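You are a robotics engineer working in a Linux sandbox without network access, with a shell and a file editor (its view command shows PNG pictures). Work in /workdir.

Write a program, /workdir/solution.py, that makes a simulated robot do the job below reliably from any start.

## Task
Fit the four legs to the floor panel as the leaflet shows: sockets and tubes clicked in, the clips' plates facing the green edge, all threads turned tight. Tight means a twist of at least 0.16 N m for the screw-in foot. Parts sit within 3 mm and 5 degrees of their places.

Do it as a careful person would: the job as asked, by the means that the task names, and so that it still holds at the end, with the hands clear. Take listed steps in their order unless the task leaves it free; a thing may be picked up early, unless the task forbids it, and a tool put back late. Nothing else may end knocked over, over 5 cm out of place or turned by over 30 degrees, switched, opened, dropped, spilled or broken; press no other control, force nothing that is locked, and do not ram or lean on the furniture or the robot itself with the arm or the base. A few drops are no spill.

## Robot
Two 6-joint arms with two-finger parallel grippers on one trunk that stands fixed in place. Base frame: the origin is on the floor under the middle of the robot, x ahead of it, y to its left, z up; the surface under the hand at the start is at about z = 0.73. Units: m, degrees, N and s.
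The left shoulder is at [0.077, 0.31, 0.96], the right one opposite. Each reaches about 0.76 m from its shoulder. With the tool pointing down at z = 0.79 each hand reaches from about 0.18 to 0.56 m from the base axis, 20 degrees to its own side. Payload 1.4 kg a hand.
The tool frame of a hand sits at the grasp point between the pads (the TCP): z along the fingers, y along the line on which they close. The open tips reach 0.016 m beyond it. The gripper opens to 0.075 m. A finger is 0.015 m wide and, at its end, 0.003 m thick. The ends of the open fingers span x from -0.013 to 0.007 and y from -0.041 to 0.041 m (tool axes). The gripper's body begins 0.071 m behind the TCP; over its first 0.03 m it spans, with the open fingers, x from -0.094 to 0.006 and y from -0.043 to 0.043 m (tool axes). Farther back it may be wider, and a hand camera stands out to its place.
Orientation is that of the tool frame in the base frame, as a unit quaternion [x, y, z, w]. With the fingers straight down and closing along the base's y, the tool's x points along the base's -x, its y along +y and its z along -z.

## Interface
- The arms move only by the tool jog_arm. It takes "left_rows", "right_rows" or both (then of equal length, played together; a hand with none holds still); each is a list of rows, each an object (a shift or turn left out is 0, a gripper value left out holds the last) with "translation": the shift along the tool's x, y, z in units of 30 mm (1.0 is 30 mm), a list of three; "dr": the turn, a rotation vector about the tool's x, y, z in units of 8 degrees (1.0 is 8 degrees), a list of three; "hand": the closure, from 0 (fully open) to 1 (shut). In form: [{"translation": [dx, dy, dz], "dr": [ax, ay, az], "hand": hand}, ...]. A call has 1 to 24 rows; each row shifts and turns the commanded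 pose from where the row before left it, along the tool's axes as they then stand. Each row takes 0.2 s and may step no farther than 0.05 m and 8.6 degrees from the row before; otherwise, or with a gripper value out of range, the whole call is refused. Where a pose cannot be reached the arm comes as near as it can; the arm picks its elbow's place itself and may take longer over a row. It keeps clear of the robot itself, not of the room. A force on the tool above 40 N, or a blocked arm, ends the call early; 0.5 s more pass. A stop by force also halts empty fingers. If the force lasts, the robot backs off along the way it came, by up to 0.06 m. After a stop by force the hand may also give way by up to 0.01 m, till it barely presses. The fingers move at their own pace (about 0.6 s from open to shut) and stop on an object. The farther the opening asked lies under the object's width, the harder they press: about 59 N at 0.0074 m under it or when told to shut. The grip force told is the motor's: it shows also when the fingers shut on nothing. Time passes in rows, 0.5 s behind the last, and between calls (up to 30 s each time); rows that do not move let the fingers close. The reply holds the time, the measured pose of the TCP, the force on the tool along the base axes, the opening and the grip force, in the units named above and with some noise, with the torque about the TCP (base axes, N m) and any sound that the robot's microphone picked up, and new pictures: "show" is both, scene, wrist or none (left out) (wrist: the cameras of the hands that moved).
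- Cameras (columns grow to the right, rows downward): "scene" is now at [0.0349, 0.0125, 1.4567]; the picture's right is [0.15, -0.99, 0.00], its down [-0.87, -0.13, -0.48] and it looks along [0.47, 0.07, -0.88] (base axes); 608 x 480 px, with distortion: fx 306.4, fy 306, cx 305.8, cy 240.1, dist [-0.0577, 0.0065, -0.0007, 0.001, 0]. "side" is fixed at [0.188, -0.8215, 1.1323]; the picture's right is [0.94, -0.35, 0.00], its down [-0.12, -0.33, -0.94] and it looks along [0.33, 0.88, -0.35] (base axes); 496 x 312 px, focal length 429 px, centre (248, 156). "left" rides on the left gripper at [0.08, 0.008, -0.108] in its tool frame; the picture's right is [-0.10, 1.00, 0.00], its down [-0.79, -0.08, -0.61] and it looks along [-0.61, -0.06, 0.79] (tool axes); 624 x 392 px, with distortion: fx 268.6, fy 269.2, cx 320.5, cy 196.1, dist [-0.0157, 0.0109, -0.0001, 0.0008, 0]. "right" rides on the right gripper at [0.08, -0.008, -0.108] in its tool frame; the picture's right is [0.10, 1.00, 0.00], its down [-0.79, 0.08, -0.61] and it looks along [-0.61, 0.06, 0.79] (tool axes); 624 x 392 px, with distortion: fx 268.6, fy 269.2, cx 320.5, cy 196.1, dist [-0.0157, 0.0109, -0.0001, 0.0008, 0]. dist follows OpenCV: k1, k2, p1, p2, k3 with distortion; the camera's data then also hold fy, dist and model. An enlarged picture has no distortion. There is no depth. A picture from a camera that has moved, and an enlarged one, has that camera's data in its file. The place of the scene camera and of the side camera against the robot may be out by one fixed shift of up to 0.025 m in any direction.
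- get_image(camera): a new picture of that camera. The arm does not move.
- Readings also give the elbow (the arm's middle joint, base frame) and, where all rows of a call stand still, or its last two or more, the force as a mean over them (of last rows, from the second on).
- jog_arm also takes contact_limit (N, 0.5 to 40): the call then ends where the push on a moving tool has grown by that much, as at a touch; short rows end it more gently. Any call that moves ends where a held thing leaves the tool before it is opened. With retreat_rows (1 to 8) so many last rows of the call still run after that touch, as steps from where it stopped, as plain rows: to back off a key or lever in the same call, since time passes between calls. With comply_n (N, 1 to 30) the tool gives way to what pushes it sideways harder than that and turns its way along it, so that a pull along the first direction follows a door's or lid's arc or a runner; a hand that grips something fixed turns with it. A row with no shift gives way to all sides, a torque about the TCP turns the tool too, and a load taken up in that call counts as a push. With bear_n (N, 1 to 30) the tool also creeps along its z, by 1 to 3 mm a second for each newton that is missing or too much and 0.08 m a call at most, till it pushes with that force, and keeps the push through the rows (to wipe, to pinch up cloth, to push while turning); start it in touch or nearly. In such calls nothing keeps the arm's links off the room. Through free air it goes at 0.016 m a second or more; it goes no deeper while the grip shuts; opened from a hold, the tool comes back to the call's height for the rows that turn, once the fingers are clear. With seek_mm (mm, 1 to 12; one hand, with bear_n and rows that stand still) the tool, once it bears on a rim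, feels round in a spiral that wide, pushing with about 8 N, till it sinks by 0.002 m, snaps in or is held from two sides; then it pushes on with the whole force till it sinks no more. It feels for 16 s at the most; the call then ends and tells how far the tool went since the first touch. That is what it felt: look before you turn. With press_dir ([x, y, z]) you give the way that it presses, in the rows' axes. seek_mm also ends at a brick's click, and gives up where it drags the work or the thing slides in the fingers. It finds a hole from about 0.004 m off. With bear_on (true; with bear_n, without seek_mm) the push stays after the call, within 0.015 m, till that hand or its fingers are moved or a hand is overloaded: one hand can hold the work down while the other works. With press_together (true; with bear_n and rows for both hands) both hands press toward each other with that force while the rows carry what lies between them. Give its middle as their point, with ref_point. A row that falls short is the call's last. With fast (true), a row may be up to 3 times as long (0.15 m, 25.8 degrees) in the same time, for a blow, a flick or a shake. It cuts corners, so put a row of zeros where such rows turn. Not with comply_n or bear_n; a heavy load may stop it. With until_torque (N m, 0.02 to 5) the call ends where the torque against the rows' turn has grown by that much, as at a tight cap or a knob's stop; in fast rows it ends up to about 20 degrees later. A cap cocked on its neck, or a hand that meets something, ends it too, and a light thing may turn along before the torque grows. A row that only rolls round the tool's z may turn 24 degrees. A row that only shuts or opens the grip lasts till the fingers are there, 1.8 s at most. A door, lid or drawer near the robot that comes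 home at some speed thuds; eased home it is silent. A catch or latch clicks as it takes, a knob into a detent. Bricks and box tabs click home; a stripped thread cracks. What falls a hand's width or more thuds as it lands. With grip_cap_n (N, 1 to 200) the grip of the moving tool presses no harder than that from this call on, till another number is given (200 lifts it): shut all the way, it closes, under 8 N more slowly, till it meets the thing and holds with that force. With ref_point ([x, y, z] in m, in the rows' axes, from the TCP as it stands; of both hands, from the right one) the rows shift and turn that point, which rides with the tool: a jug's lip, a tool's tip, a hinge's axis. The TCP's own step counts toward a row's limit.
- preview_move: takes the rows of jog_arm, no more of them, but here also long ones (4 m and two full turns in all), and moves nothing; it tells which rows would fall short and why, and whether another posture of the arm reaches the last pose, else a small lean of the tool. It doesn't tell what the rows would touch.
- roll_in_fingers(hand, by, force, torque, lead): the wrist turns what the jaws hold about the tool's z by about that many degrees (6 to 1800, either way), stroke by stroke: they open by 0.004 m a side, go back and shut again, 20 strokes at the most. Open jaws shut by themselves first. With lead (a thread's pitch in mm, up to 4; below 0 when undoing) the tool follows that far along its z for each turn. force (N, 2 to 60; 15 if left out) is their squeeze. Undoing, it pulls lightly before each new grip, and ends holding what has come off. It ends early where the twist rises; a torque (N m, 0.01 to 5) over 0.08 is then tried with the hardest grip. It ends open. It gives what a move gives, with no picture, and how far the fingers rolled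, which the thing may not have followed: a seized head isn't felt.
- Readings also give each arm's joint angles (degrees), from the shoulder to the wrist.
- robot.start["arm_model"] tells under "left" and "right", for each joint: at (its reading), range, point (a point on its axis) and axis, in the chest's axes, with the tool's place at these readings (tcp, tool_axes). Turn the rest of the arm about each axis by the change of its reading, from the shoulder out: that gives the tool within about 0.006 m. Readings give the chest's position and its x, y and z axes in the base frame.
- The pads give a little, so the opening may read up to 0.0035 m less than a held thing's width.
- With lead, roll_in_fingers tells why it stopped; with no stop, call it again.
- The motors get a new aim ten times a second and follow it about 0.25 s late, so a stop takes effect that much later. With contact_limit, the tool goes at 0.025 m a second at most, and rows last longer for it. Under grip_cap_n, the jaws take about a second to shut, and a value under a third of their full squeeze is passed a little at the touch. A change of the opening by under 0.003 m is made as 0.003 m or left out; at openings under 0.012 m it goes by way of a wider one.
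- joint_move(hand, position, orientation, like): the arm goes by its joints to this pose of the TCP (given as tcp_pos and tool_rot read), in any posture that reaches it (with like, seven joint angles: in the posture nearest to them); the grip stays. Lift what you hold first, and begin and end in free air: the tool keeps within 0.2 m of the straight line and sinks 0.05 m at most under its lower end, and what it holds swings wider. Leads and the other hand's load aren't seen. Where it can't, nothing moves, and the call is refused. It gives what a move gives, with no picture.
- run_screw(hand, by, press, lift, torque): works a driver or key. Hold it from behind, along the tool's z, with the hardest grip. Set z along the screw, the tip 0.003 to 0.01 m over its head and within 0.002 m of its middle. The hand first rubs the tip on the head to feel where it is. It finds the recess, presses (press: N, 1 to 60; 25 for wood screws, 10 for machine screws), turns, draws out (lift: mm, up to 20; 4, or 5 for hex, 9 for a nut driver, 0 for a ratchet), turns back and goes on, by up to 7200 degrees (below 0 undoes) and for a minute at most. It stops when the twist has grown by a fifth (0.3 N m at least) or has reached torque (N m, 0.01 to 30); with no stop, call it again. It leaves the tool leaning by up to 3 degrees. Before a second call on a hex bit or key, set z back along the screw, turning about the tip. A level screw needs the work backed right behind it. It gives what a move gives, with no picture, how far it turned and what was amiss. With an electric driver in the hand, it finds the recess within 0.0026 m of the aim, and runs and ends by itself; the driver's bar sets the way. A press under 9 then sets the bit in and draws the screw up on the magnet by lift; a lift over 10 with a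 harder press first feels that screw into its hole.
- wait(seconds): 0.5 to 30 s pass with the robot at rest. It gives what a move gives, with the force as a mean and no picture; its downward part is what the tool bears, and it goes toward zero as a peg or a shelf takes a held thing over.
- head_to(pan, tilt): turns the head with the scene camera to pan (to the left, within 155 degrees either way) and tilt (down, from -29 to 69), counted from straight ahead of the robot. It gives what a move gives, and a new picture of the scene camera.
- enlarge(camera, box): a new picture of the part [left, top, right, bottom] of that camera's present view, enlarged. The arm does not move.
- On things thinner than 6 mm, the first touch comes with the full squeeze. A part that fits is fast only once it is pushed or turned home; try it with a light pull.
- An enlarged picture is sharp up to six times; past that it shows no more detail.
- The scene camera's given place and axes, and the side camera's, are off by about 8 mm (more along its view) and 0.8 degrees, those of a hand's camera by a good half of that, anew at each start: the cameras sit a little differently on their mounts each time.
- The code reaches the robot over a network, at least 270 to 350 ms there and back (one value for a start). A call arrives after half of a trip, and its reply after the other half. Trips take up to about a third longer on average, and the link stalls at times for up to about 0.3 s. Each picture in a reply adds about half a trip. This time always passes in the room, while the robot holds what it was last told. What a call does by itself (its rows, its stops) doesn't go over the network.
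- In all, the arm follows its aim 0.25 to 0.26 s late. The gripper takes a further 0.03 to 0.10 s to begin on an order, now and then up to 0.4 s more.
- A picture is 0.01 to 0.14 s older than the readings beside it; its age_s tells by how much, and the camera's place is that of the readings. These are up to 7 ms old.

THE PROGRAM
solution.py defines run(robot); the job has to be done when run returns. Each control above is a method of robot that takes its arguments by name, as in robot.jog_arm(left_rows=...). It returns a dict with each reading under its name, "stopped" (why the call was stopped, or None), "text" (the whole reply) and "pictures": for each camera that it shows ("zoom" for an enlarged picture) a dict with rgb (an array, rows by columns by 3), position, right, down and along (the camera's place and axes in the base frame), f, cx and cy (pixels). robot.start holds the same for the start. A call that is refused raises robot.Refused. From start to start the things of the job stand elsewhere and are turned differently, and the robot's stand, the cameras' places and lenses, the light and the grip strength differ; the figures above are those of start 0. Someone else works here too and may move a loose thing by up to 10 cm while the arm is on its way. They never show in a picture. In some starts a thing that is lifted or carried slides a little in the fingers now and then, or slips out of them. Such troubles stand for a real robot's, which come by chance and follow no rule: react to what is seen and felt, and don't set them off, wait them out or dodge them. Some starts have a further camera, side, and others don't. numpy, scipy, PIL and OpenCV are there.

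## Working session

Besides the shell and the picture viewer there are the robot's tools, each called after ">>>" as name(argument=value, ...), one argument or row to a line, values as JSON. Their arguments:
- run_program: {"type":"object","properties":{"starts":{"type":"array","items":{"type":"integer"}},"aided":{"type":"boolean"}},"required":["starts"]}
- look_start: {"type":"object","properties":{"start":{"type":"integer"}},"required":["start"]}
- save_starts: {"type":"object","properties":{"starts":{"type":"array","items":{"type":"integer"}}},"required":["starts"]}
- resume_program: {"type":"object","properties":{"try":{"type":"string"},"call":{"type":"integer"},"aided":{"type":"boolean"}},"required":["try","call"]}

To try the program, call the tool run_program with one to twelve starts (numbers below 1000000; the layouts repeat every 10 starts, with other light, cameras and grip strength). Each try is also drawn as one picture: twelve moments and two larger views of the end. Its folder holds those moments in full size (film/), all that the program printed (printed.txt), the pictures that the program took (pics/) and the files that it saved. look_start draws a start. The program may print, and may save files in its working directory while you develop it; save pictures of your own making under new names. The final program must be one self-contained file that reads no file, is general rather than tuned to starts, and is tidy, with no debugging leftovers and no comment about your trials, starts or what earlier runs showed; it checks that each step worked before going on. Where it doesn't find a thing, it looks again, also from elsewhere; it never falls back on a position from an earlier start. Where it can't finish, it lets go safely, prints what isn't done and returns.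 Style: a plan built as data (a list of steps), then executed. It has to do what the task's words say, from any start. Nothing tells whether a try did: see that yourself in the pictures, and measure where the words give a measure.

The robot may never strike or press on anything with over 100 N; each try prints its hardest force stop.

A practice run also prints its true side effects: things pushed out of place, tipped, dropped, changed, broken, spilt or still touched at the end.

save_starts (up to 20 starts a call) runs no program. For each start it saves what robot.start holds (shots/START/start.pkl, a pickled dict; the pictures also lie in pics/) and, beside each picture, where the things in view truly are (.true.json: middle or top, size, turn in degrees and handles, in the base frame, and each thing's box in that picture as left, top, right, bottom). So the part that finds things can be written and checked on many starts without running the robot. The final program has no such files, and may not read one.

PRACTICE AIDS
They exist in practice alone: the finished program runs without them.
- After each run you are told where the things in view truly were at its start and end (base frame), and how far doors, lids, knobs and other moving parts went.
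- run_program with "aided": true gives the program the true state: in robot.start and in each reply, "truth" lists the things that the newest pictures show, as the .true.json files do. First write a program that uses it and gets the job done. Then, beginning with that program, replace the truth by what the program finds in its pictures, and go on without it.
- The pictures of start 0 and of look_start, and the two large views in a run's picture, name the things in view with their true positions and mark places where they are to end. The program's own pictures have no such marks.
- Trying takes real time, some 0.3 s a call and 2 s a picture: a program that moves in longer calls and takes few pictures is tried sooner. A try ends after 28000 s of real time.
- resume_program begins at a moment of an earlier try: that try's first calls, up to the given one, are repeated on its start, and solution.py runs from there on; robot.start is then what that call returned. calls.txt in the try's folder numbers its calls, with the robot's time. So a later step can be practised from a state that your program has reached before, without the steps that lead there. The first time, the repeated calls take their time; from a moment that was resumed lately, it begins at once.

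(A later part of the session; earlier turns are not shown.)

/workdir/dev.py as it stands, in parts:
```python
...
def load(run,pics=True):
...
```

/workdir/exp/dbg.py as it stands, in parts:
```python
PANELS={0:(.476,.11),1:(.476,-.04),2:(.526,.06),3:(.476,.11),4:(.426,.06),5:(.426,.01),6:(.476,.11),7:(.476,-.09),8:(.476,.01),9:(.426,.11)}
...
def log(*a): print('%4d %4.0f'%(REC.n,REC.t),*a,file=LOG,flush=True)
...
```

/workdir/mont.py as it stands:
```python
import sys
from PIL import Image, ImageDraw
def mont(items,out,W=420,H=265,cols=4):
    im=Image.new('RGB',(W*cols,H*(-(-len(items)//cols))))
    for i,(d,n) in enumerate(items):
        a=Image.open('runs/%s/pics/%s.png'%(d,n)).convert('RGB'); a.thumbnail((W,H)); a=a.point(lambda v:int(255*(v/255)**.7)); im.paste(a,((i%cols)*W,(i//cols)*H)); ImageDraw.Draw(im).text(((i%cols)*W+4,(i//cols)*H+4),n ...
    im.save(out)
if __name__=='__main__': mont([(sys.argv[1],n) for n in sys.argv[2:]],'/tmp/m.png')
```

View /tmp/m.png

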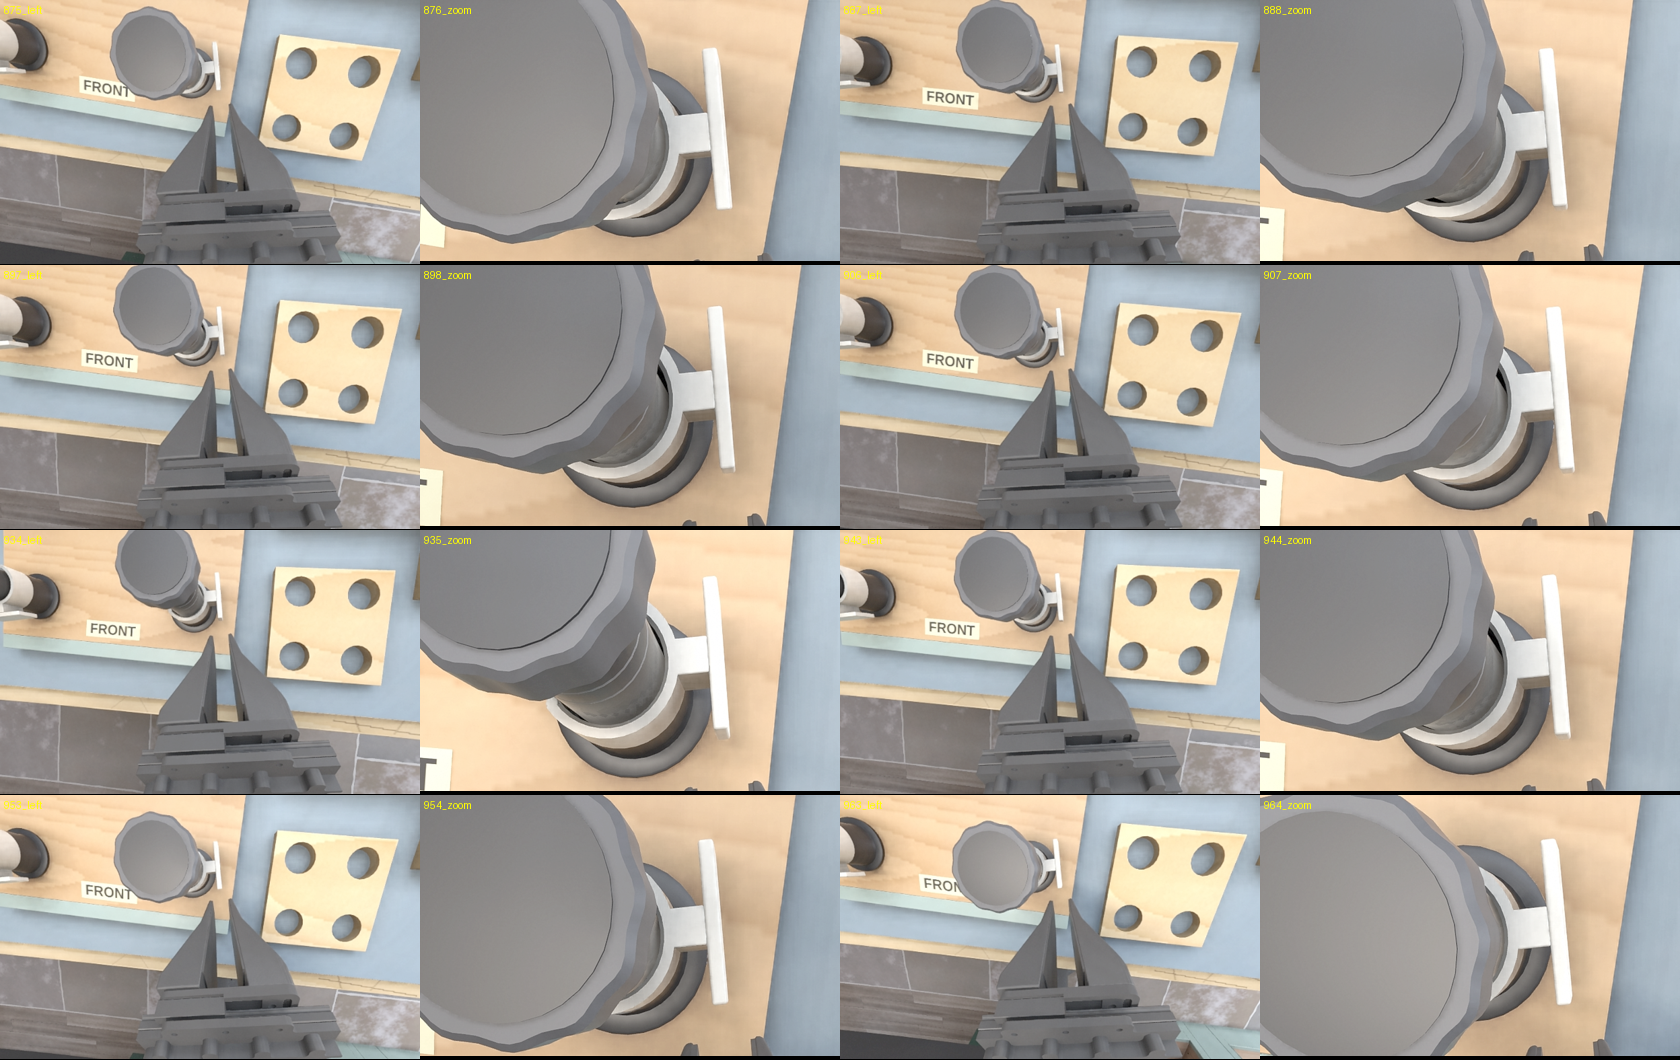

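```bash
cd /workdir && python mont.py 033_start4343 361_left 372_left 383_left 390_left 405_left 411_left 421_left 426_left 435_left 529_left 538_left 545_left 553_left 636_right 642_right 648_right 663_left 748_right 756_right 763_right 779_left 362_zoom 412_zoom 664_zoom
```

```text
(no output)
```

View /tmp/m.png

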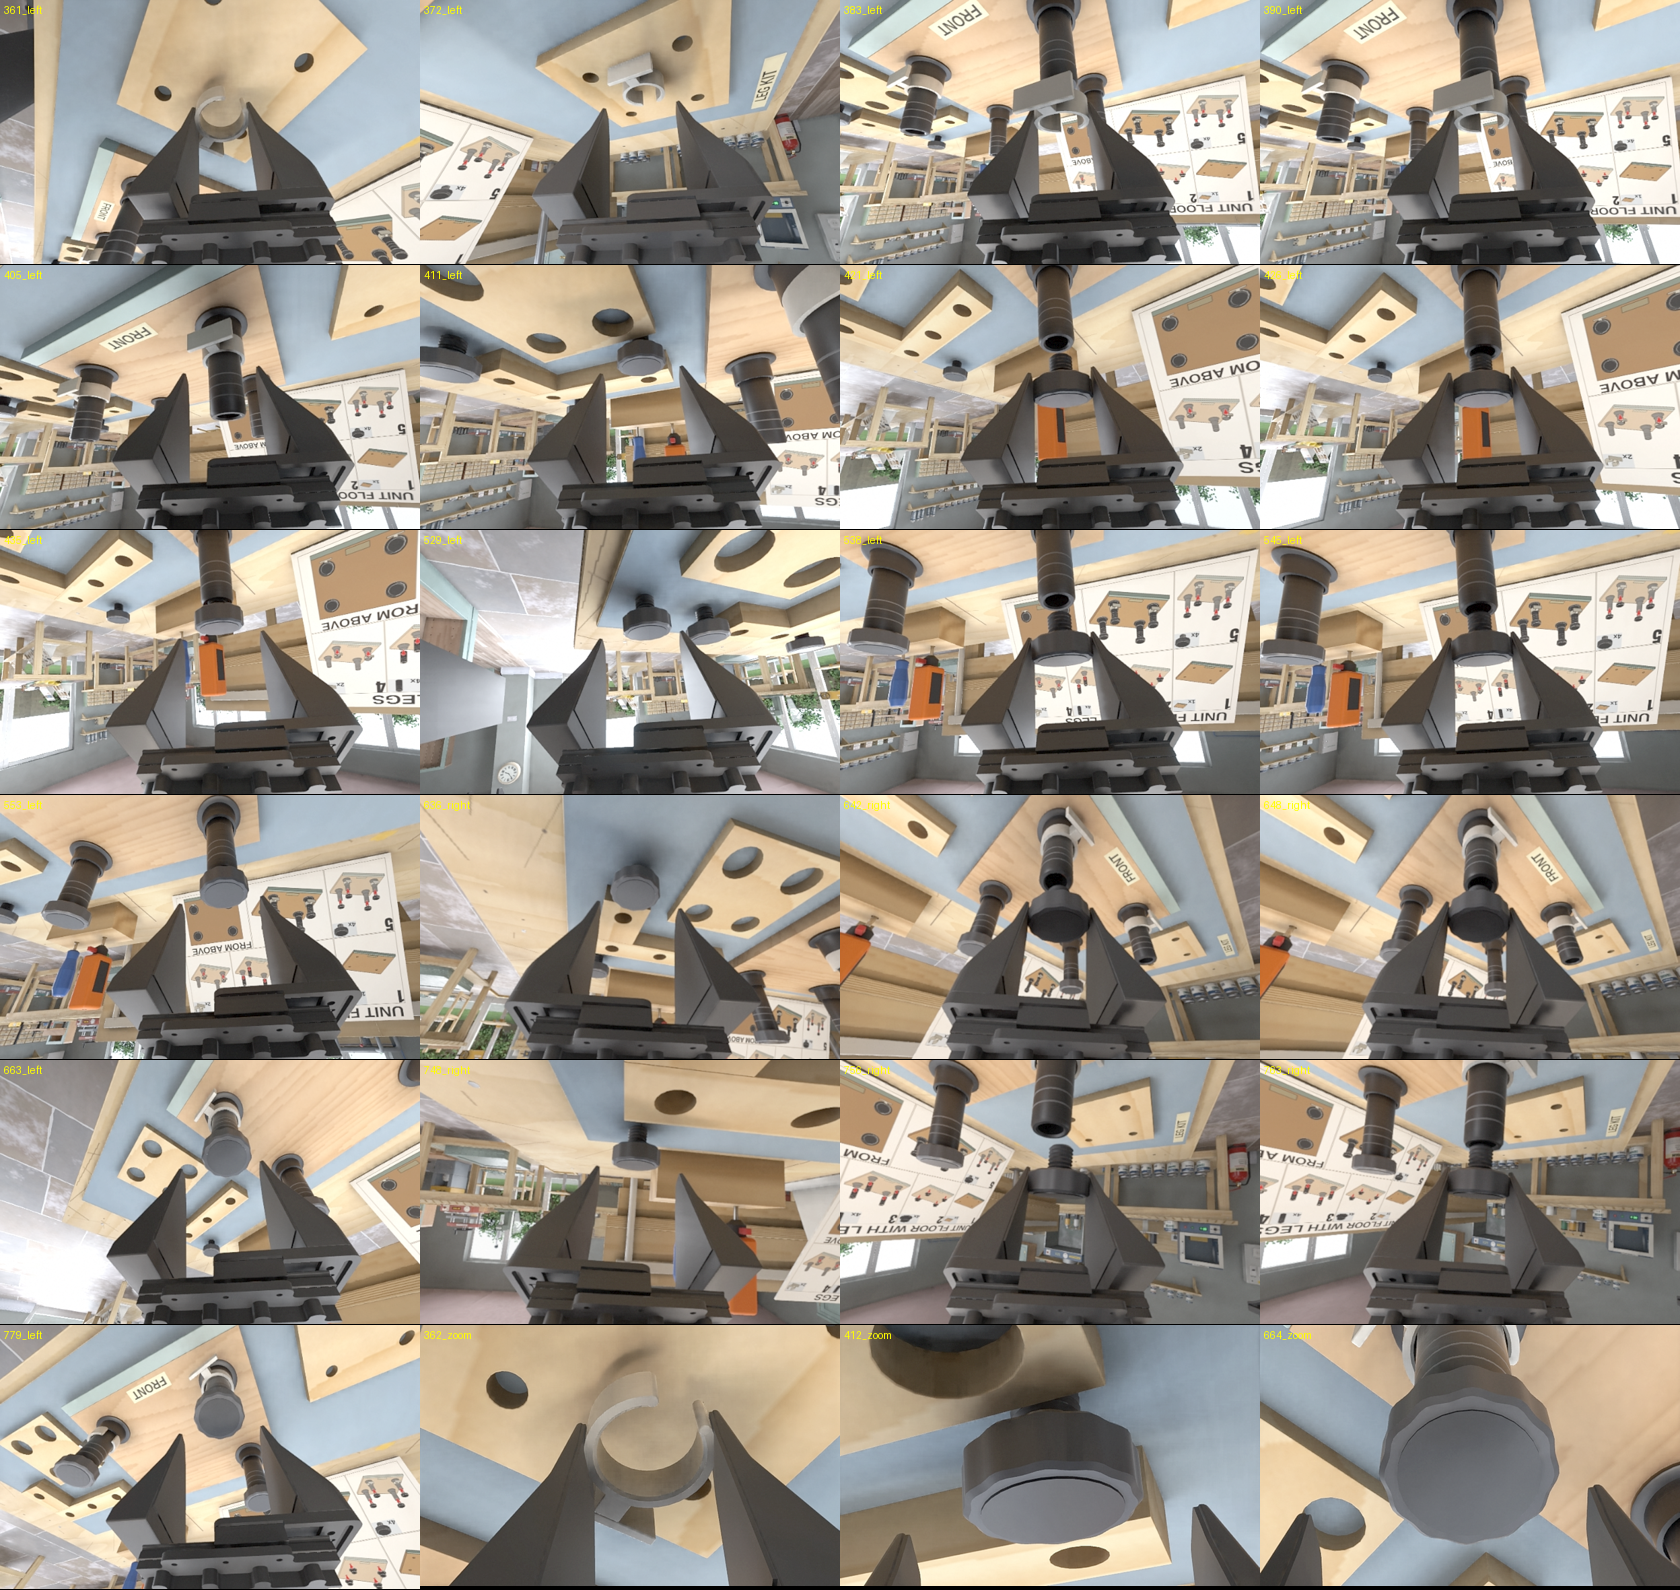

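```bash
cd /workdir && cat tr.py ck.py exp/common.py exp/opt.py mk.sh dev.py | head -220; ls runs | tr '\n' ' '; df -h /workdir | tail -1
```

```text
from dev import *
# tr.py run name x y : how the thing nearest to board place (x,y in mm) moved
run=sys.argv[1]; s=int(run.split('start')[1])%10; O=np.array([PANELS[s][0]-.001,PANELS[s][1],0]); L=load(run,False); off=int(sys.argv[2])
for spec in sys.argv[3:]:
    name,x,y=spec.split(','); last=None; out=[]
    for n,nm,k,r in L:
        if r.get('truth') and r.get('pictures'):
            ts=[t for t in r['truth'] if name in t['name'] and np.hypot(*((np.array(t['centre'])-O)[:2]*1e3-[float(x),float(y)]))<25]
            if ts:
                t=ts[0]; cur=(tuple(((np.array(t['centre'])-O)*1e3).round().astype(int).tolist()),t['yaw'],t.get('tilt'))
                if cur!=last: out.append('%d:%s y%d t%s'%(n+off*(n<0),' '.join(map(str,cur[0])),cur[1],cur[2])); last=cur
    print(spec,' | '.join(out))
from dev import *
src('a','b','c','d','e','f','g','h','i')
def restore(run,n):
    d=pickle.load(open('/workdir/runs/%s/ck/%d.pkl'%(run,n),'rb'))
    c=Cell.__new__(Cell); c.robot=None; c.arms={}; parts=[Part(**p) for p in d['parts']]; c.head_frame=d['head']; c.random=d['random']
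    for s,(a,m) in d['arms'].items():
        A=Arm.__new__(Arm); A.adrift=99; A.__dict__.update(a); A.robot=None; A.model=Calibration.__new__(Calibration); A.model.__dict__.update(m); A.held=None if a['held'] is None else parts[a['held']]; c.arms[s]=A
    c.bench=Bench.__new__(Bench); c.bench.__dict__.update(d['bench']); c.bench.parts=parts
    return c
import resource, pickle, time, os, sys, traceback, re
np.set_printoptions(precision=4,suppress=True,linewidth=200)
START=int(os.getcwd().split('start')[-1]) if 'start' in os.getcwd() else 0
class Rec:
    """dev recorder"""
    def __init__(s, robot):
        s._r=robot; s.Refused=robot.Refused; s.start=robot.start; s.f=open('log.pkl','wb'); s.n=0; s.t=0; s.truth=None; s.last=None; s.pics={}
        s._save('start',{},robot.start)
    def _save(s,name,k,r):
        r=dict(r); s.t=r.get('time',s.t); s.last=r
        if r.get('truth') and r.get('pictures'): s.truth=r['truth']
        if not r.get('stopped'): r.pop('text',None)
        r['pictures']={c:dict(p,rgb=cv2.imencode('.jpg',p['rgb'],[cv2.IMWRITE_JPEG_QUALITY,95])[1]) for c,p in r.get('pictures',{}).items()}
        pickle.dump((s.n,name,k,r),s.f); s.f.flush()
    def note(s,tag,**k):
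        pickle.dump((s.n,'note',{'tag':tag},dict(k,pictures={})),s.f); s.f.flush()
    def __getattr__(s,name):
        def f(**k):
            s.n+=1
            r=getattr(s._r,name)(**k); s._save(name,k,r); return r
        return f
MOST_TROUBLES=8
#!/bin/bash
# mk.sh expfile... : build solution.py from src + dev helpers
cd /workdir; cat src/*.py exp/common.py exp/dbg.py "$@" > solution.py; python -m py_compile solution.py
import pickle, glob, json, numpy as np, cv2, sys
np.set_printoptions(precision=4,suppress=True,linewidth=200)
def load(run,pics=True):
    if not run.startswith('runs/'): run='runs/'+run
    f=open(run+'/log.pkl','rb'); out=[]
    while True:
        try: n,name,k,r=pickle.load(f)
        except Exception: break
        if pics:
            for p in r['pictures'].values(): p['rgb']=cv2.imdecode(p['rgb'],1)
        out.append((n,name,k,r))
    return out
def dec(p):
    return dict(p,rgb=cv2.imdecode(p['rgb'],1)) if p['rgb'].ndim<3 else p
def save(name,rgb): cv2.imwrite('v/'+name+'.png',np.ascontiguousarray(rgb[...,::-1]) if rgb.ndim==3 else rgb)
def grid(ims,cols,w=None):
    ims=[np.dstack([i]*3) if i.ndim==2 else i for i in ims]
    if w: ims=[cv2.resize(i,(w,int(i.shape[0]*w/i.shape[1])),interpolation=cv2.INTER_AREA if i.shape[1]>w else cv2.INTER_CUBIC) for i in ims]
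    h=max(i.shape[0] for i in ims); w=max(i.shape[1] for i in ims)
    W=np.zeros((h*((len(ims)+cols-1)//cols),w*cols,3),np.uint8)
    for j,i in enumerate(ims): W[(j//cols)*h:(j//cols)*h+i.shape[0],(j%cols)*w:(j%cols)*w+i.shape[1]]=i
    return W
PANELS={0:(.476,.11),1:(.476,-.04),2:(.526,.06),3:(.476,.11),4:(.426,.06),5:(.426,.01),6:(.476,.11),7:(.476,-.09),8:(.476,.01),9:(.426,.11)}
def truth(s):
    th={}
    for f in glob.glob(f'/workdir/shots/{s%20}/pics/*.true.json'):
        for t in json.load(open(f))['things']: th[(t['name'],tuple(t['centre']))]=t
    return [t for k,t in sorted(th.items())]
def src(*names):
    g=sys._getframe(1).f_globals
    for f in sorted(glob.glob('/workdir/src/*.py')):
        if not names or f.split('/')[-1][0] in names: exec(compile(open(f).read(),f,'exec'),g)
def draw(view,shape,T,im=None,col=None):
    g=sys._getframe(1).f_globals
    if im is None: im=(255*np.minimum(view.rgb/255.,1)**.6).astype(np.uint8)
    P,t,K=shape.edges(g['apply'](g['inverse'](T),view.eye)); uv=view.project(g['apply'](T,P)); ok=view.shows(uv)
    for (u,v),k in zip(uv[ok],K[ok]): cv2.circle(im,(int(u*8),int(v*8)),6,col or [(255,0,0),(0,255,0),(255,255,0),(255,0,255)][k],-1,cv2.LINE_AA,3)
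    return im
def scene_views(run):
    g=sys._getframe(1).f_globals; View=g['View']
    L=load(run,False); S=[dec(r['pictures']['scene']) for n,nm,k,r in L if nm=='head_to'][-1]
    v=View(S,g['stated_camera'](S)); O=g['search_board'](v); v.camera=g['inverse'](O)@v.camera
    g['locate_camera']([v],np.array([0,0,.75]),g['spread'](.02,2),(5,3,2))
    Z=[View(dec(r['pictures']['zoom']),v.camera) for n,nm,k,r in L if nm=='enlarge' and k['camera']=='scene']
    r=g['locate_camera'](Z,np.array([0,0,.75]),g['spread'](.005,.5),(6,3,2)); v.camera=Z[0].camera
    return v,Z,O,r,g['stated_camera'](S)
RUNS={0:'004_start0',1:'004_start1',2:'004_start2',**{s:f'005_start{s}' for s in range(3,10)}}
002_start0 003_start0 004_start0 004_start1 004_start2 005_start3 005_start4 005_start5 005_start6 005_start7 005_start8 005_start9 006_start7 007_start6 008_start14 008_start24 008_start4 009_start4 010_start8 011_start8 012_start4 013_start4 014_start4 015_start4 016_start4 017_start0 017_start2 017_start4 017_start7 018_start7 019_start7 020_start10 020_start11 020_start12 020_start13 021_start12 022_start15 022_start16 022_start17 022_start18 022_start19 022_start34 023_start9 024_start40 024_start41 024_start42 024_start43 024_start45 024_start46 024_start47 024_start48 025_start51 025_start52 025_start54 025_start55 025_start56 025_start57 025_start58 025_start59 026_start60 026_start63 026_start64 026_start65 026_start66 026_start67 026_start68 026_start69 027_start70 027_start71 027_start72 027_start73 027_start74 027_start76 027_start78 027_start79 028_start1000 028_start1111 028_start1222 028_start1333 028_start1444 028_start1555 029_start1666 029_start1777 029_start1888 029_start1999 029_start2342 029_start2566 030_start2342 031_start2342 032_start3010 032_start3121 032_start3232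 032_start3343 032_start3454 032_start3565 032_start3676 032_start3787 032_start3898 032_start3909 033_start4010 033_start4121 033_start4232 033_start4343 033_start4454 033_start4565 033_start4676 033_start4787 033_start4898 033_start4909 /dev/vda        252G  6.8G   75G   9% /
```

```bash
cd /workdir && cat src/e_arm.py
```

```text
# --------------------------------------------------------------------------------------
# One arm: where it truly is, and how to move it
# --------------------------------------------------------------------------------------

STIFFNESS = np.array([80, 80, 80, 10, 10, 10.0])    # N m / rad
USUAL_LAG = np.array([[0.35, 1.4, 0.7, 0.7, 0.55, 0.55], [0.35, 1.05, 0.7, 0.6, 0.55, 0.55]]) * DEG     # back, forth
ROW_SHIFT, ROW_TURN = 0.048, 8.3 * DEG


class Trouble(Exception):
    """A step went wrong; what is known of the bench may be out of date."""


class Blocked(Trouble):
    """An arm has given up pushing."""


class Hemmed(Trouble):
    """An arm may not aim any farther beyond the work, and so cannot push harder."""


class Calibration:
    """The true poses of the tool and its camera for given joint readings, learnt from the camera's fixes.

    The unknowns are the pose of the robot's base, an offset for each joint and the camera's mount.
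    """
    PRIOR = np.concatenate([[0.015] * 3, np.radians([0.5, 0.5, 1]), np.radians([0.7, 1, 1, 3, 3, 3]),
                            [0.005] * 3, [0.45 * DEG] * 3])
    PLAY = spread(0.8 * MM, 0.2)                    # what the model leaves unexplained

    def __init__(self, side, base, mount):
        self.side, self.base, self.mount = side, base, mount
        self.x = np.zeros(18)
        self.covariance = np.diag(self.PRIOR ** 2)
        self.fixes = []
        self.mount_fix = None
        self.local = np.eye(4)

    def _tool(self, q, x):
        return nudged(self.base, x[:6]) @ forward(self.side, q + x[6:12])

    def _camera(self, q, x):
        return self._tool(q, x) @ nudged(self.mount, x[12:])

    def tool(self, q):
        return self.local @ self._tool(q, self.x)

    def camera(self, q):
        return self.local @ self._camera(q, self.x)

    def lens(self):
        """The camera's pose in the tool's frame."""
        return nudged(self.mount, self.x[12:])

    def joints(self, T):
        q, room = solve_joints(self.side, inverse(self.local @ nudged(self.base, self.x[:6])) @ T)
        q = q - self.x[6:12]
        return q, np.minimum(room, np.minimum(q - JOINT_LOW, JOINT_HIGH - q).min(-1))

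    def skeleton(self, q):
        points, _, T = chain(self.side, q + self.x[6:12])
        base = self.local @ nudged(self.base, self.x[:6])
        return apply(base, points), base @ T

    def doubt(self, q, pivot):
        """Covariance of the camera's pose, as a shift of the pivot and a turn about it."""
        camera = self._camera(q, self.x)
        J = np.stack([mismatch(camera, self._camera(q, self.x + 1e-5 * e), pivot) for e in np.eye(18)], 1) / 1e-5
        return J @ self.covariance @ J.T + self.PLAY

    def learn_mount(self, lens, covariance):
        self.mount_fix = (lens, np.linalg.cholesky(np.linalg.inv(covariance)).T)
        self._solve()

    def learn(self, q, camera, pivot, covariance):
        self.fixes = self.fixes[:6] + self.fixes[6:][-24:]
        self.fixes.append((q, camera, pivot, np.linalg.cholesky(np.linalg.inv(covariance + 3 * self.PLAY)).T))
        self._solve()
        rest = mismatch(self._camera(q, self.x), camera, pivot)
        self.local = turned_about(np.eye(4), pivot, 3 * self.PLAY @ np.linalg.solve(3 * self.PLAY + covariance, rest))

    def _solve(self):
        fixes = [np.array(column) for column in zip(*self.fixes)]

        def errors(x):
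            out = [x / self.PRIOR]
            if self.mount_fix:
                lens, weight = self.mount_fix
                out.append(weight @ mismatch(nudged(self.mount, x[12:]), lens, np.zeros(3)))
            if fixes:
                q, cameras, pivots, weights = fixes
                e = (weights @ mismatch(self._camera(q, x), cameras, pivots)[..., None])[..., 0]
                out.append((e * trust[:, None]).ravel())
            return np.concatenate(out)

        trust = np.ones(len(self.fixes))
        for _ in range(3):
            now = errors(self.x)
            J = np.stack([errors(self.x + 1e-6 * e) - now for e in np.eye(18)], 1) / 1e-6
            self.covariance = np.linalg.inv(J.T @ J)
            self.x = self.x - self.covariance @ J.T @ now
            if len(trust) > 3:
                trust = 1 / np.hypot(1, norm(errors(self.x)[-6 * len(trust):].reshape(-1, 6), axis=1) / trust / 4)


class Arm:
    """Moves one arm. The joints are soft and stick, so each aim leads the wanted angle by the friction's lag."""

    def __init__(self, robot, side, base):
        self.robot, self.side = robot, side
        self.q = self.width = self.picture = None
        self._read(robot.start)
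        mount = inverse(forward(side, self.q)) @ stated_camera(robot.start["pictures"][side])
        self.model = Calibration(side, base, mount)
        self.aim, self.goal = self.q.copy(), self.q.copy()
        self.drag = np.zeros(6)                     # the way each joint last moved
        self.lag = USUAL_LAG.copy()
        self.load = np.zeros(6)                     # joint torques that press on the work
        self.opening = OPEN
        self.held, self.grip = None, None           # the part in the fingers and its pose in the tool's frame
        self.clicked = False                        # whether a part has been heard to snap in
        self.adrift = np.inf                        # calls since the aim was exactly the robot's commanded pose

    def _read(self, reply):
        j, m = np.radians(reply[f"{self.side}_joint angles"]), MIRROR[self.side]
        q = np.array([m * j[0], j[1], j[3], j[4], m * (j[5] - np.pi / 2), m * j[6]])
        miss = reply[f"{self.side}_tcp_pos"] - forward(self.side, q)[:3, 3]
        q[:3] += np.linalg.lstsq(jacobian(self.side, q)[:3, :3], miss, rcond=0.02)[0]
        self.q, self.width = q, reply[f"{self.side}_width"]
        self.picture = reply.get("pictures", {}).get(self.side)

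    @property
    def tool(self):
        return self.model.tool(self.q)

    @property
    def wanted(self):
        return self.model.tool(self.goal)

    def balls(self, q, width=None, loaded=True):
        """Centres and radii of the balls that make up the arm, its hand and what it holds."""
        joints, T = self.model.skeleton(q)
        hand = hand_balls(self.width if width is None else width)
        if self.held and loaded:
            part = PART_BALLS[self.held.kind]
            hand = np.concatenate([hand, np.column_stack([apply(self.grip, part[:, :3]), part[:, 3]])])
        links, radii = link_balls(joints)
        return np.concatenate([apply(T, hand[:, :3]), links], -2), np.concatenate([hand[:, 3], radii])

    def jump(self, q):
        """Goes to joint angles q by the robot's own planner; this also makes the commanded pose known again."""
        T = forward(self.side, q)
        self._read(self.robot.joint_move(hand=self.side, position=T[:3, 3].tolist(),
                                         orientation=Rotation.from_matrix(T[:3, :3]).as_quat().tolist()))
        self._rest_at(q, adrift=0)

    def _rest_at(self, q, adrift):
        self.aim, self.goal = q.copy(), q.copy()
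        self.drag, self.load, self.adrift = np.zeros(6), np.zeros(6), adrift

    def _rows(self, aims, openings):
        rows, last = [], self.aim
        for aim, opening in zip(aims, openings):
            for count in itertools.count(1):
                between_aims = np.linspace(last, aim, count + 1)
                poses = forward(self.side, between_aims)
                steps = between(poses[:-1], poses[1:])
                if norm(steps[:, :3], axis=1).max() < ROW_SHIFT and norm(steps[:, 3:], axis=1).max() < ROW_TURN:
                    break
            rows += [(a, {"translation": (s[:3] / 0.03).tolist(), "dr": (s[3:] / (8 * DEG)).tolist(),
                          "hand": float(np.clip(1 - opening / OPEN, 0, 1))}) for a, s in zip(between_aims[1:], steps)]
            last = aim
        return rows

    def send(self, aims, openings=None, show=False, **options):
        """Plays joint aims as rows. Raises Trouble, with the arm at rest, where the robot ends the call early."""
        rows = self._rows(aims, [self.opening] * len(aims) if openings is None else openings)
        calls = np.array_split(np.arange(len(rows)), -(-len(rows) // 24))
        for call in calls:
            extra = {"show": "wrist"} if show and call is calls[-1] else {}
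            reply = self.robot.jog_arm(**{f"{self.side}_rows": [rows[i][1] for i in call]}, **extra, **options)
            self._read(reply)
            self.adrift += 1
            way = [self.aim] + [rows[i][0] for i in call]
            self.aim, self.opening = way[-1], OPEN * (1 - rows[call[-1]][1]["hand"])
            self.clicked |= any(word in str(reply.get("heard")) for word in ("snap", "click"))
            short = [str(value) for key, value in reply.items() if "out of reach" in key]
            lack = short and re.search(r"row (\d+).*short by ([\d.]+) m", short[0])
            if lack and self.load.any() and not reply["stopped"]:
                a, b = way[int(lack[1]) - 1:int(lack[1]) + 1]
                length = norm(between(forward(self.side, a), forward(self.side, b))[:3])
                self.aim, self.adrift = b + (a - b) * min(float(lack[2]) / max(length, MM), 1), np.inf
                raise Hemmed(f"the {self.side} arm stopped: {short[0]}")
            if reply["stopped"] or short:
                self._rest_at(self.q, adrift=np.inf)
                why = reply["stopped"] or short[0]
                raise (Blocked if "blocked" in why else Trouble)(f"the {self.side} arm stopped: {why}")

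    def _weight(self, q):
        """The shoulder's friction grows with the reach."""
        reach = 0.264 * np.sin(q[1]) + 0.252 * np.sin(q[1] + q[2] - 14 * DEG)
        return np.array([1, np.clip(reach / 0.4, 0.4, 1.5), 1, 1, 1, 1])

    def _lead(self, q):
        back, forth = self.lag * self._weight(q)
        return (forth - back) / 2 + (forth + back) / 2 * self.drag

    def aims_for(self, path, loads=None):
        """Joint aims that take the arm along a path of joint angles, with the given joint torques on the work."""
        aims = []
        for i, q in enumerate(path):
            self.drag = np.clip(self.drag + (q - self.goal) / (0.04 * DEG), -1, 1)
            self.goal = np.array(q)
            self.load = self.load if loads is None else loads[i]
            aims.append(q + self._lead(q) + self.load / STIFFNESS)
        return aims

    def follow(self, path, rest=2, **options):
        aims = self.aims_for(path)
        self.send(aims + aims[-1:] * rest, **options)

    def _learn_lag(self, before):
        """After a slow move in free air: the lag of each joint that was driven is what it still trails by."""
        for j in np.flatnonzero(abs(self.drag) == 1):
            way = int(self.drag[j] > 0)
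            trail = (self.aim[j] - self.q[j]) * self.drag[j] / self._weight(self.q)[j]
            moved = (self.q[j] - before[j]) * self.drag[j] > 0.12 * DEG
            if moved or trail > self.lag[way, j]:
                self.lag[way, j] += 0.4 * np.clip(trail - self.lag[way, j], -0.6 * DEG, 0.6 * DEG)
        self.lag = np.clip(self.lag, 0.4 * USUAL_LAG, 2 * USUAL_LAG)

    def nudge(self, step):
        """Moves the joints by a small step from where they are; those with none are left slack."""
        before = self.q
        self.goal, self.drag = self.q + step, np.sign(step)
        self.follow([self.goal])
        self._learn_lag(before)

    def line_to(self, T, step=0.012, partly=False):
        """Joint angles along the straight way from the wanted pose to pose T, or partly: as far as it can be gone."""
        start = self.wanted
        way = between(start, T)
        count = int(max(norm(way[:3]), norm(way[3:]) * 0.15) / step) + 1
        q, room = self.model.joints(np.array([nudged(start, way * (i + 1) / count) for i in range(count)]))
        if partly:
            return np.concatenate([[self.goal], q[:np.append(room > 0, False).argmin()]])
        if room.min() < 0:
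            raise Trouble(f"the {self.side} arm cannot reach that far")
        return q

    def glide(self, T, step=0.012, partly=False, **options):
        self.follow(self.line_to(T, step, partly), **options)

    def rise(self, height, **options):
        """Goes straight up, as far as it can."""
        self.glide(shift(0, 0, height) @ self.wanted, partly=True, **options)

    def draw_back(self, distance, **options):
        """Draws the hand back along its fingers, as far as it can."""
        self.glide(self.wanted @ shift(0, 0, -distance), 0.008, partly=True, **options)

    def point_jacobian(self, q, point):
        """How a point in the tool's frame moves in the board's frame with each joint (3, 6)."""
        return (apply(self.model.tool(q + 1e-5 * np.eye(6)), point) - apply(self.model.tool(q), point)).T / 1e-5

    def settle(self, T, point=PAD, within=1.5 * MM, above=0.0, tries=2):
        """Brings a point in the tool's frame to its place at pose T, in free air.

        With above, it stops that much short, so that the shoulder alone will lower it there. The big joints slip
        too far at a time, so the last of the error is taken up by the wrist. Returns the error that is left.
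        """
        q, room = self.model.joints(T)
        if room < 0:
            raise Trouble(f"the {self.side} arm cannot reach that far")
        J = self.point_jacobian(q, point)
        level = (np.eye(3) - np.outer(J[:, 1] / J[2, 1], EZ))[:2] if above else np.eye(3)[:2]
        q[1] += above / J[2, 1]
        for attempt in range(tries + 1):
            step = q - self.q
            miss, sunk, turned = level @ J @ step, J[2] @ step, norm(between(self.tool, self.model.tool(q))[3:])
            if attempt == tries or (norm(miss) < within and abs(sunk) < max(2.5 * MM, within) and turned < 1.3 * DEG):
                break
            if abs(sunk) < 2 * MM and abs(step[1:3]).max() < 1.2 * DEG and turned < 1.0 * DEG:
                step[1:3] = 0
            step *= abs(step) > np.array([0.3, 0.2, 0.3, 0, 0, 0.7]) * DEG
            step[3:5] += np.linalg.lstsq(level @ J[:, 3:5], miss - level @ J @ step, rcond=0.1)[0].clip(-DEG, DEG)
            step[3:5] *= abs(step[3:5]) * norm(J[:, 3:5], axis=0) > 0.5 * within
            self.nudge(step)
        return norm(miss)

    def lower(self, point, z):
        """Lowers a point in the tool's frame to height z by the shoulder alone, so that no other joint slips."""
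        step = np.eye(6)[1] * (z - apply(self.tool, point)[2]) / self.point_jacobian(self.q, point)[2, 1]
        self.goal, self.drag = self.q.copy(), np.zeros(6)
        self.follow(self.q + np.linspace(0.25, 1, 4)[:, None] * step)

    def bearing(self, point):
        """The joint torques with which a point in the tool's frame presses down by one newton."""
        return -self.point_jacobian(self.goal, point)[2]

    def bear(self, T, point, force):
        """Goes straight to pose T while the push at the point grows to the force."""
        path = self.line_to(T, 0.006)
        aims = self.aims_for(path, np.linspace(self.load, self.bearing(point) * force, len(path) + 1)[1:])
        self.send(aims + aims[-1:] * 2)

    def push(self, point, forces):
        """Presses down at the point with one force after the other, a row each."""
        self.send(self.aims_for([self.goal] * len(forces), np.outer(forces, self.bearing(point))))

    def twist(self):
        """The clockwise torque on what the fingers hold, from how far the joints trail; side loads are weighed out."""
        J = jacobian(self.side, self.q)
        loads = np.diag([3, 3, 3.9, 0.25, 0.25, 10]) ** 2
        friction = np.diag([0.25, 1, 0.7, 0.05, 0.05, 0.03]) ** 2
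        return -np.linalg.solve(J.T @ loads @ J + friction, J.T @ loads[:, 5]) @ (STIFFNESS * (self.goal - self.q))

    def relax(self):
        """Takes all load off the joints, so that nothing springs when the fingers open."""
        for _ in range(2 if self.load.any() else 1):
            self.load = np.zeros(6)
            self.nudge(np.zeros(6))

    def grasp(self, opening, force=200):
        """Moves the fingers, with the arm at rest."""
        self.send([self.aim] * 3, [opening] * 3, grip_cap_n=force)
```

```bash
cd /workdir && cat exp/dbg.py | head -90; cat > ev.py <<'E'
from dev import *
import os
for run in sorted(glob.glob('runs/02[0-7]_*')):
    if not os.path.exists(run+'/log.pkl') or run[5:8] in('021','023'): continue
    s=int(run.split('start')[1])%10; O=np.array([PANELS[s][0]-.001,PANELS[s][1],0]); L=load(run,False)
    last={}; out=[]
    for n,nm,k,r in L:
        if r.get('truth') and r.get('pictures'):
            for t in r['truth']:
                c=(np.array(t['centre'])-O)*1e3
                if 'clip' in t['name'] and abs(c[2]-792)<3 and abs(c[0]+70)<25 and abs(abs(c[1])-100)<25:
                    leg=3 if c[1]<0 else 4
                    feet=sum('foot' in u['name'] and u['centre'][2]>.85 for u in r['truth'])
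                    if leg in last and abs(t['yaw']-last[leg][1])>=3: out.append('L%d %d->%d (calls %d-%d)'%(leg,last[leg][1],t['yaw'],last[leg][0],n))
                    last[leg]=(n,t['yaw'])
    print(run[5:],' | '.join(out))
E
python ev.py
```

```text
PANELS={0:(.476,.11),1:(.476,-.04),2:(.526,.06),3:(.476,.11),4:(.426,.06),5:(.426,.01),6:(.476,.11),7:(.476,-.09),8:(.476,.01),9:(.426,.11)}
ORIGIN=np.array([PANELS[START%10][0]-.001,PANELS[START%10][1],0])
KINDS={'leg socket':'socket','leg tube':'tube','plinth clip':'clip','screw-in foot':'foot'}
G=globals(); REC=None; LOG=None; LAST={}; RESUME=None; STOP_AFTER=None; MOST_TROUBLES=99; CELL=None
def six(d): return '(%s|%s)'%(' '.join('%.1f'%x for x in d[:3]*1e3),' '.join('%.1f'%x for x in d[3:]/DEG))
def mm(p): return '('+' '.join('%.1f'%(x*1e3) for x in p)+')'
def dg(p): return '('+' '.join('%.1f'%(x/DEG) for x in p)+')'
def log(*a): print('%4d %4.0f'%(REC.n,REC.t),*a,file=LOG,flush=True)
def overlay(view,shape,T,im=None):
    if im is None:
        im=(255*np.minimum(view.rgb/255.,1)**.6).astype(np.uint8); im[view.hidden>0]=im[view.hidden>0]*[1,.8,1]
    P,t,K=shape.edges(apply(inverse(T),view.eye)); uv=view.project(apply(T,P)); ok=view.shows(uv)
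    for (u,v),k in zip(uv[ok],K[ok]): cv2.circle(im,(int(u*8),int(v*8)),6,[(255,0,0),(0,255,0),(255,255,0),(255,0,255)][k],-1,cv2.LINE_AA,3)
    return im
def dump(name,im): os.makedirs('dbg',exist_ok=True); cv2.imwrite('dbg/%04d_%s.jpg'%(REC.n,name),im[...,::-1],[cv2.IMWRITE_JPEG_QUALITY,88])
def vs_truth(kind,T):
    t=[t for t in REC.truth or [] if KINDS.get(t['name'])==kind]
    if not t: return ''
    m=apply(T,SHAPES[kind].middle); t=min(t,key=lambda t:norm(np.array(t['centre'])-ORIGIN-m))
    return 'ERR%s tilt %.1f/%s'%(mm(m-t['centre']+ORIGIN),angle(T[:3,2],EZ)/DEG,t.get('tilt'))+(' yaw %.1f/%s'%(np.arctan2(T[1,0],T[0,0])/DEG,t['yaw']+90) if kind=='clip' else '')
def hook(owner,name):
    def deco(f):
        old=G[name] if owner is None else getattr(owner,name)
        def new(*a,**k): return f(old,*a,**k)
        G.__setitem__(name,new) if owner is None else setattr(owner,name,new)
    return deco
@hook(None,'fit')
def _(old,shape,view,*a,**k):
    r=old(shape,view,*a,**k); LAST.setdefault('fits',[]).append((view,r)); LAST['fits']=LAST['fits'][-60:]; return r
@hook(None,'locate_camera')
def _(old,view,*a,**k):
    r=old(view,*a,**k); LAST['loc']=(view,r); LAST['nloc']=LAST.get('nloc',0)+1; return r
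@hook(Cell,'fix')
def _(old,c,arm,leg=None):
    LAST['nloc']=0; c.wrist_view(arm); before=arm.model.camera(arm.q); ok=old(c,arm,leg); v,(panel,cov,e1,e2)=LAST['loc']
    log('    fix',arm.side[0],'OK' if ok else 'FAILED','x%d'%LAST['nloc'],'%.2f/%d %.2f/%d'%(e1.support,len(e1.hit),e2.support,len(e2.hit)),'surprise',six(mismatch(before,v.camera,arm.tool[:3,3])),'sd',mm(np.sqrt(np.diag(cov)[:3])),'panel',mm(panel[:2,3]),'%.1f'%(np.arctan2(panel[1,0],panel[0,0])/DEG))
    if not ok or LAST['nloc']>1: dump('fix',overlay(v,PANEL_EDGES,panel,overlay(v,FIXTURE_EDGES,np.eye(4))))
    return ok
@hook(Cell,'fix_mount')
def _(old,c,arm):
    ok=old(c,arm); log('    mount',ok,'%.2f'%max(r.edges.support for v,r in LAST['fits'][-3:]),six(arm.model.x[12:])); return ok
def shares(e): return 'sup %.2f/%d o%.2f c%.2f'%(e.support,len(e.hit),e.share(OUTLINE),e.share(CREASE,STRIPE))
@hook(Cell,'sight')
def _(old,c,arm,part):
    LAST['fits']=[]; local=arm.model.local; before=part.pose; ok=old(c,arm,part)
    if not LAST['fits']: log('    sight COVERED'); return ok
    v,r=next(((v,r) for v,r in LAST['fits'] if r.pose is part.pose),LAST['fits'][0])
    log('    sight',part.kind,ok,'x%d'%len(LAST['fits']),shares(r.edges),'slide %.1f'%(1e3*norm((arm.model.local@inverse(local))[:3,3])),'moved',six(mismatch(before,part.pose,part.middle)),vs_truth(part.kind,part.pose))
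    REC.note('sight',kind=part.kind,before=before,pose=part.pose,camera=v.camera,hidden=np.packbits(v.hidden))
    dump('sight',overlay(v,part.shape,r.pose if part.pose is before else part.pose)); return ok
@hook(Cell,'look_in_hand')
def _(old,c,arm):
    LAST['fits']=[]; before=arm.grip; part=arm.held
    try: return old(c,arm)
    finally:
        if LAST['fits']:
            v,r=next(((v,r) for v,r in LAST['fits'] if r.pose is arm.grip),LAST['fits'][0])
            log('    hand',part.kind,'x%d'%len(LAST['fits']),shares(r.edges),'moved',six(mismatch(before,arm.grip,PAD)),'sd',six(np.sqrt(np.diag(r.covariance))),'w',arm.width,vs_truth(part.kind,arm.tool@arm.grip))
            REC.note('hand',kind=part.kind,before=before,pose=arm.grip,camera=v.camera,hidden=np.packbits(v.hidden)); dump('hand',overlay(v,part.shape,r.pose))
@hook(Arm,'settle')
def _(old,arm,*a,**k):
    n=REC.n; e=old(arm,*a,**k)
    if 'above' in k or e>2*MM: log('    settle %.1f in %d'%(e*1e3,REC.n-n),'q3 %.0f'%(arm.q[2]/DEG))
    return e
@hook(Arm,'bear')
def _(old,arm,T,point,force):
    old(arm,T,point,force); log('    bear %.0f'%force,'off',mm(apply(arm.tool,point)-apply(T,point)),'turn %.1f'%(norm(between(T,arm.tool)[3:])/DEG),'F',arm.reply[arm.side+'_wrist_force'],arm.reply.get('heard',''))
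@hook(Arm,'push')
def _(old,arm,point,forces):
    old(arm,point,forces)
    if arm.reply.get('heard'): log('    push %.0f'%max(forces),arm.reply.get('heard',''))
    LAST['push']=max(LAST.get('push',0),max(forces))
@hook(None,'press_home')
def _(old,arm):
    LAST['push']=0
    try: old(arm)
    finally: log('  pressed',arm.held.kind,'to %.0f'%LAST['push'],'clicked',arm.clicked,'firmest %.0f'%firmest_push(arm.side,arm.q))
@hook(Arm,'grasp')
def _(old,arm,opening,force=200):
    off=between(arm.wanted,arm.tool); old(arm,opening,force)
    if opening==0 and force==200: log('    shut w',arm.width,'off',six(off))
@hook(Arm,'send')
def _(old,arm,*a,**k):
    old(arm,*a,**k)
    if arm.reply.get('heard') and 'snap' not in str(arm.reply['heard']): log('    HEARD',arm.reply['heard'])
@hook(Arm,'_read')
def _(old,arm,reply): arm.reply=reply; old(arm,reply)
@hook(Arm,'twist')
def _(old,arm):
    t=old(arm); LAST['screw'].append('%d:%d'%(arm.held.turned/DEG,t*100)); return t
020_start10 L3 -89->-92 (calls 436-446)
020_start11 
020_start12 L3 -92->-103 (calls 730-806)
020_start13 
022_start15 L3 -89->-77 (calls 739-748) | L3 -78->-91 (calls 943-957)
022_start16 
022_start17 L4 -89->-86 (calls 897-905)
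022_start19 
022_start34 
024_start40 L3 -89->-70 (calls 628-636) | L3 -70->-78 (calls 842-857) | L3 -78->-91 (calls 858-872)
024_start41 
024_start42 L4 -89->-93 (calls 442-451)
024_start43 L3 -90->-100 (calls 747-827) | L3 -100->-94 (calls 951-964)
024_start45 L4 -89->-116 (calls 845-859) | L4 -116->-91 (calls 950-961)
024_start46 
024_start47 L3 -95->-90 (calls 350-365)
024_start48 
025_start51 
025_start52 
025_start54 
025_start55 
025_start56 L4 -90->-98 (calls 901-907) | L4 -98->-78 (calls 926-1005) | L4 -78->-91 (calls 1018-1032)
025_start57 L3 -94->-91 (calls 365-379) | L4 -88->-81 (calls 777-787) | L4 -82->-91 (calls 877-891)
025_start58 L4 -92->-89 (calls 747-762) | L4 -88->-92 (calls 877-890)
025_start59 L3 -89->-96 (calls 664-745)
026_start60 
026_start63 
026_start64 
026_start65 L3 -88->-71 (calls 663-743) | L4 -91->-96 (calls 761-776) | L3 -72->-92 (calls 878-892) | L4 -95->-91 (calls 896-907)
026_start66 
026_start67 
026_start68 L3 -89->-93 (calls 630-708) | L3 -93->-97 (calls 752-828) | L4 -92->-99 (calls 752-828) | L3 -97->-94 (calls 840-855) | L4 -99->-91 (calls 856-867) | L3 -94->-90 (calls 878-890)
026_start69 L3 -89->-92 (calls 466-548) | L4 -89->-92 (calls 466-548) | L3 -92->-77 (calls 680-758) | L3 -78->-93 (calls 887-900)
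027_start70 L3 -89->-81 (calls 345-353) | L3 -81->-90 (calls 849-861)
027_start71 
027_start72 
027_start73 L3 -89->-83 (calls 645-724) | L3 -84->-91 (calls 850-862)
027_start74 L3 -89->-95 (calls 366-378) | L3 -95->-90 (calls 850-864)
027_start76 
027_start78 L4 -91->-97 (calls 741-821) | L4 -97->-90 (calls 835-848)
027_start79 
```

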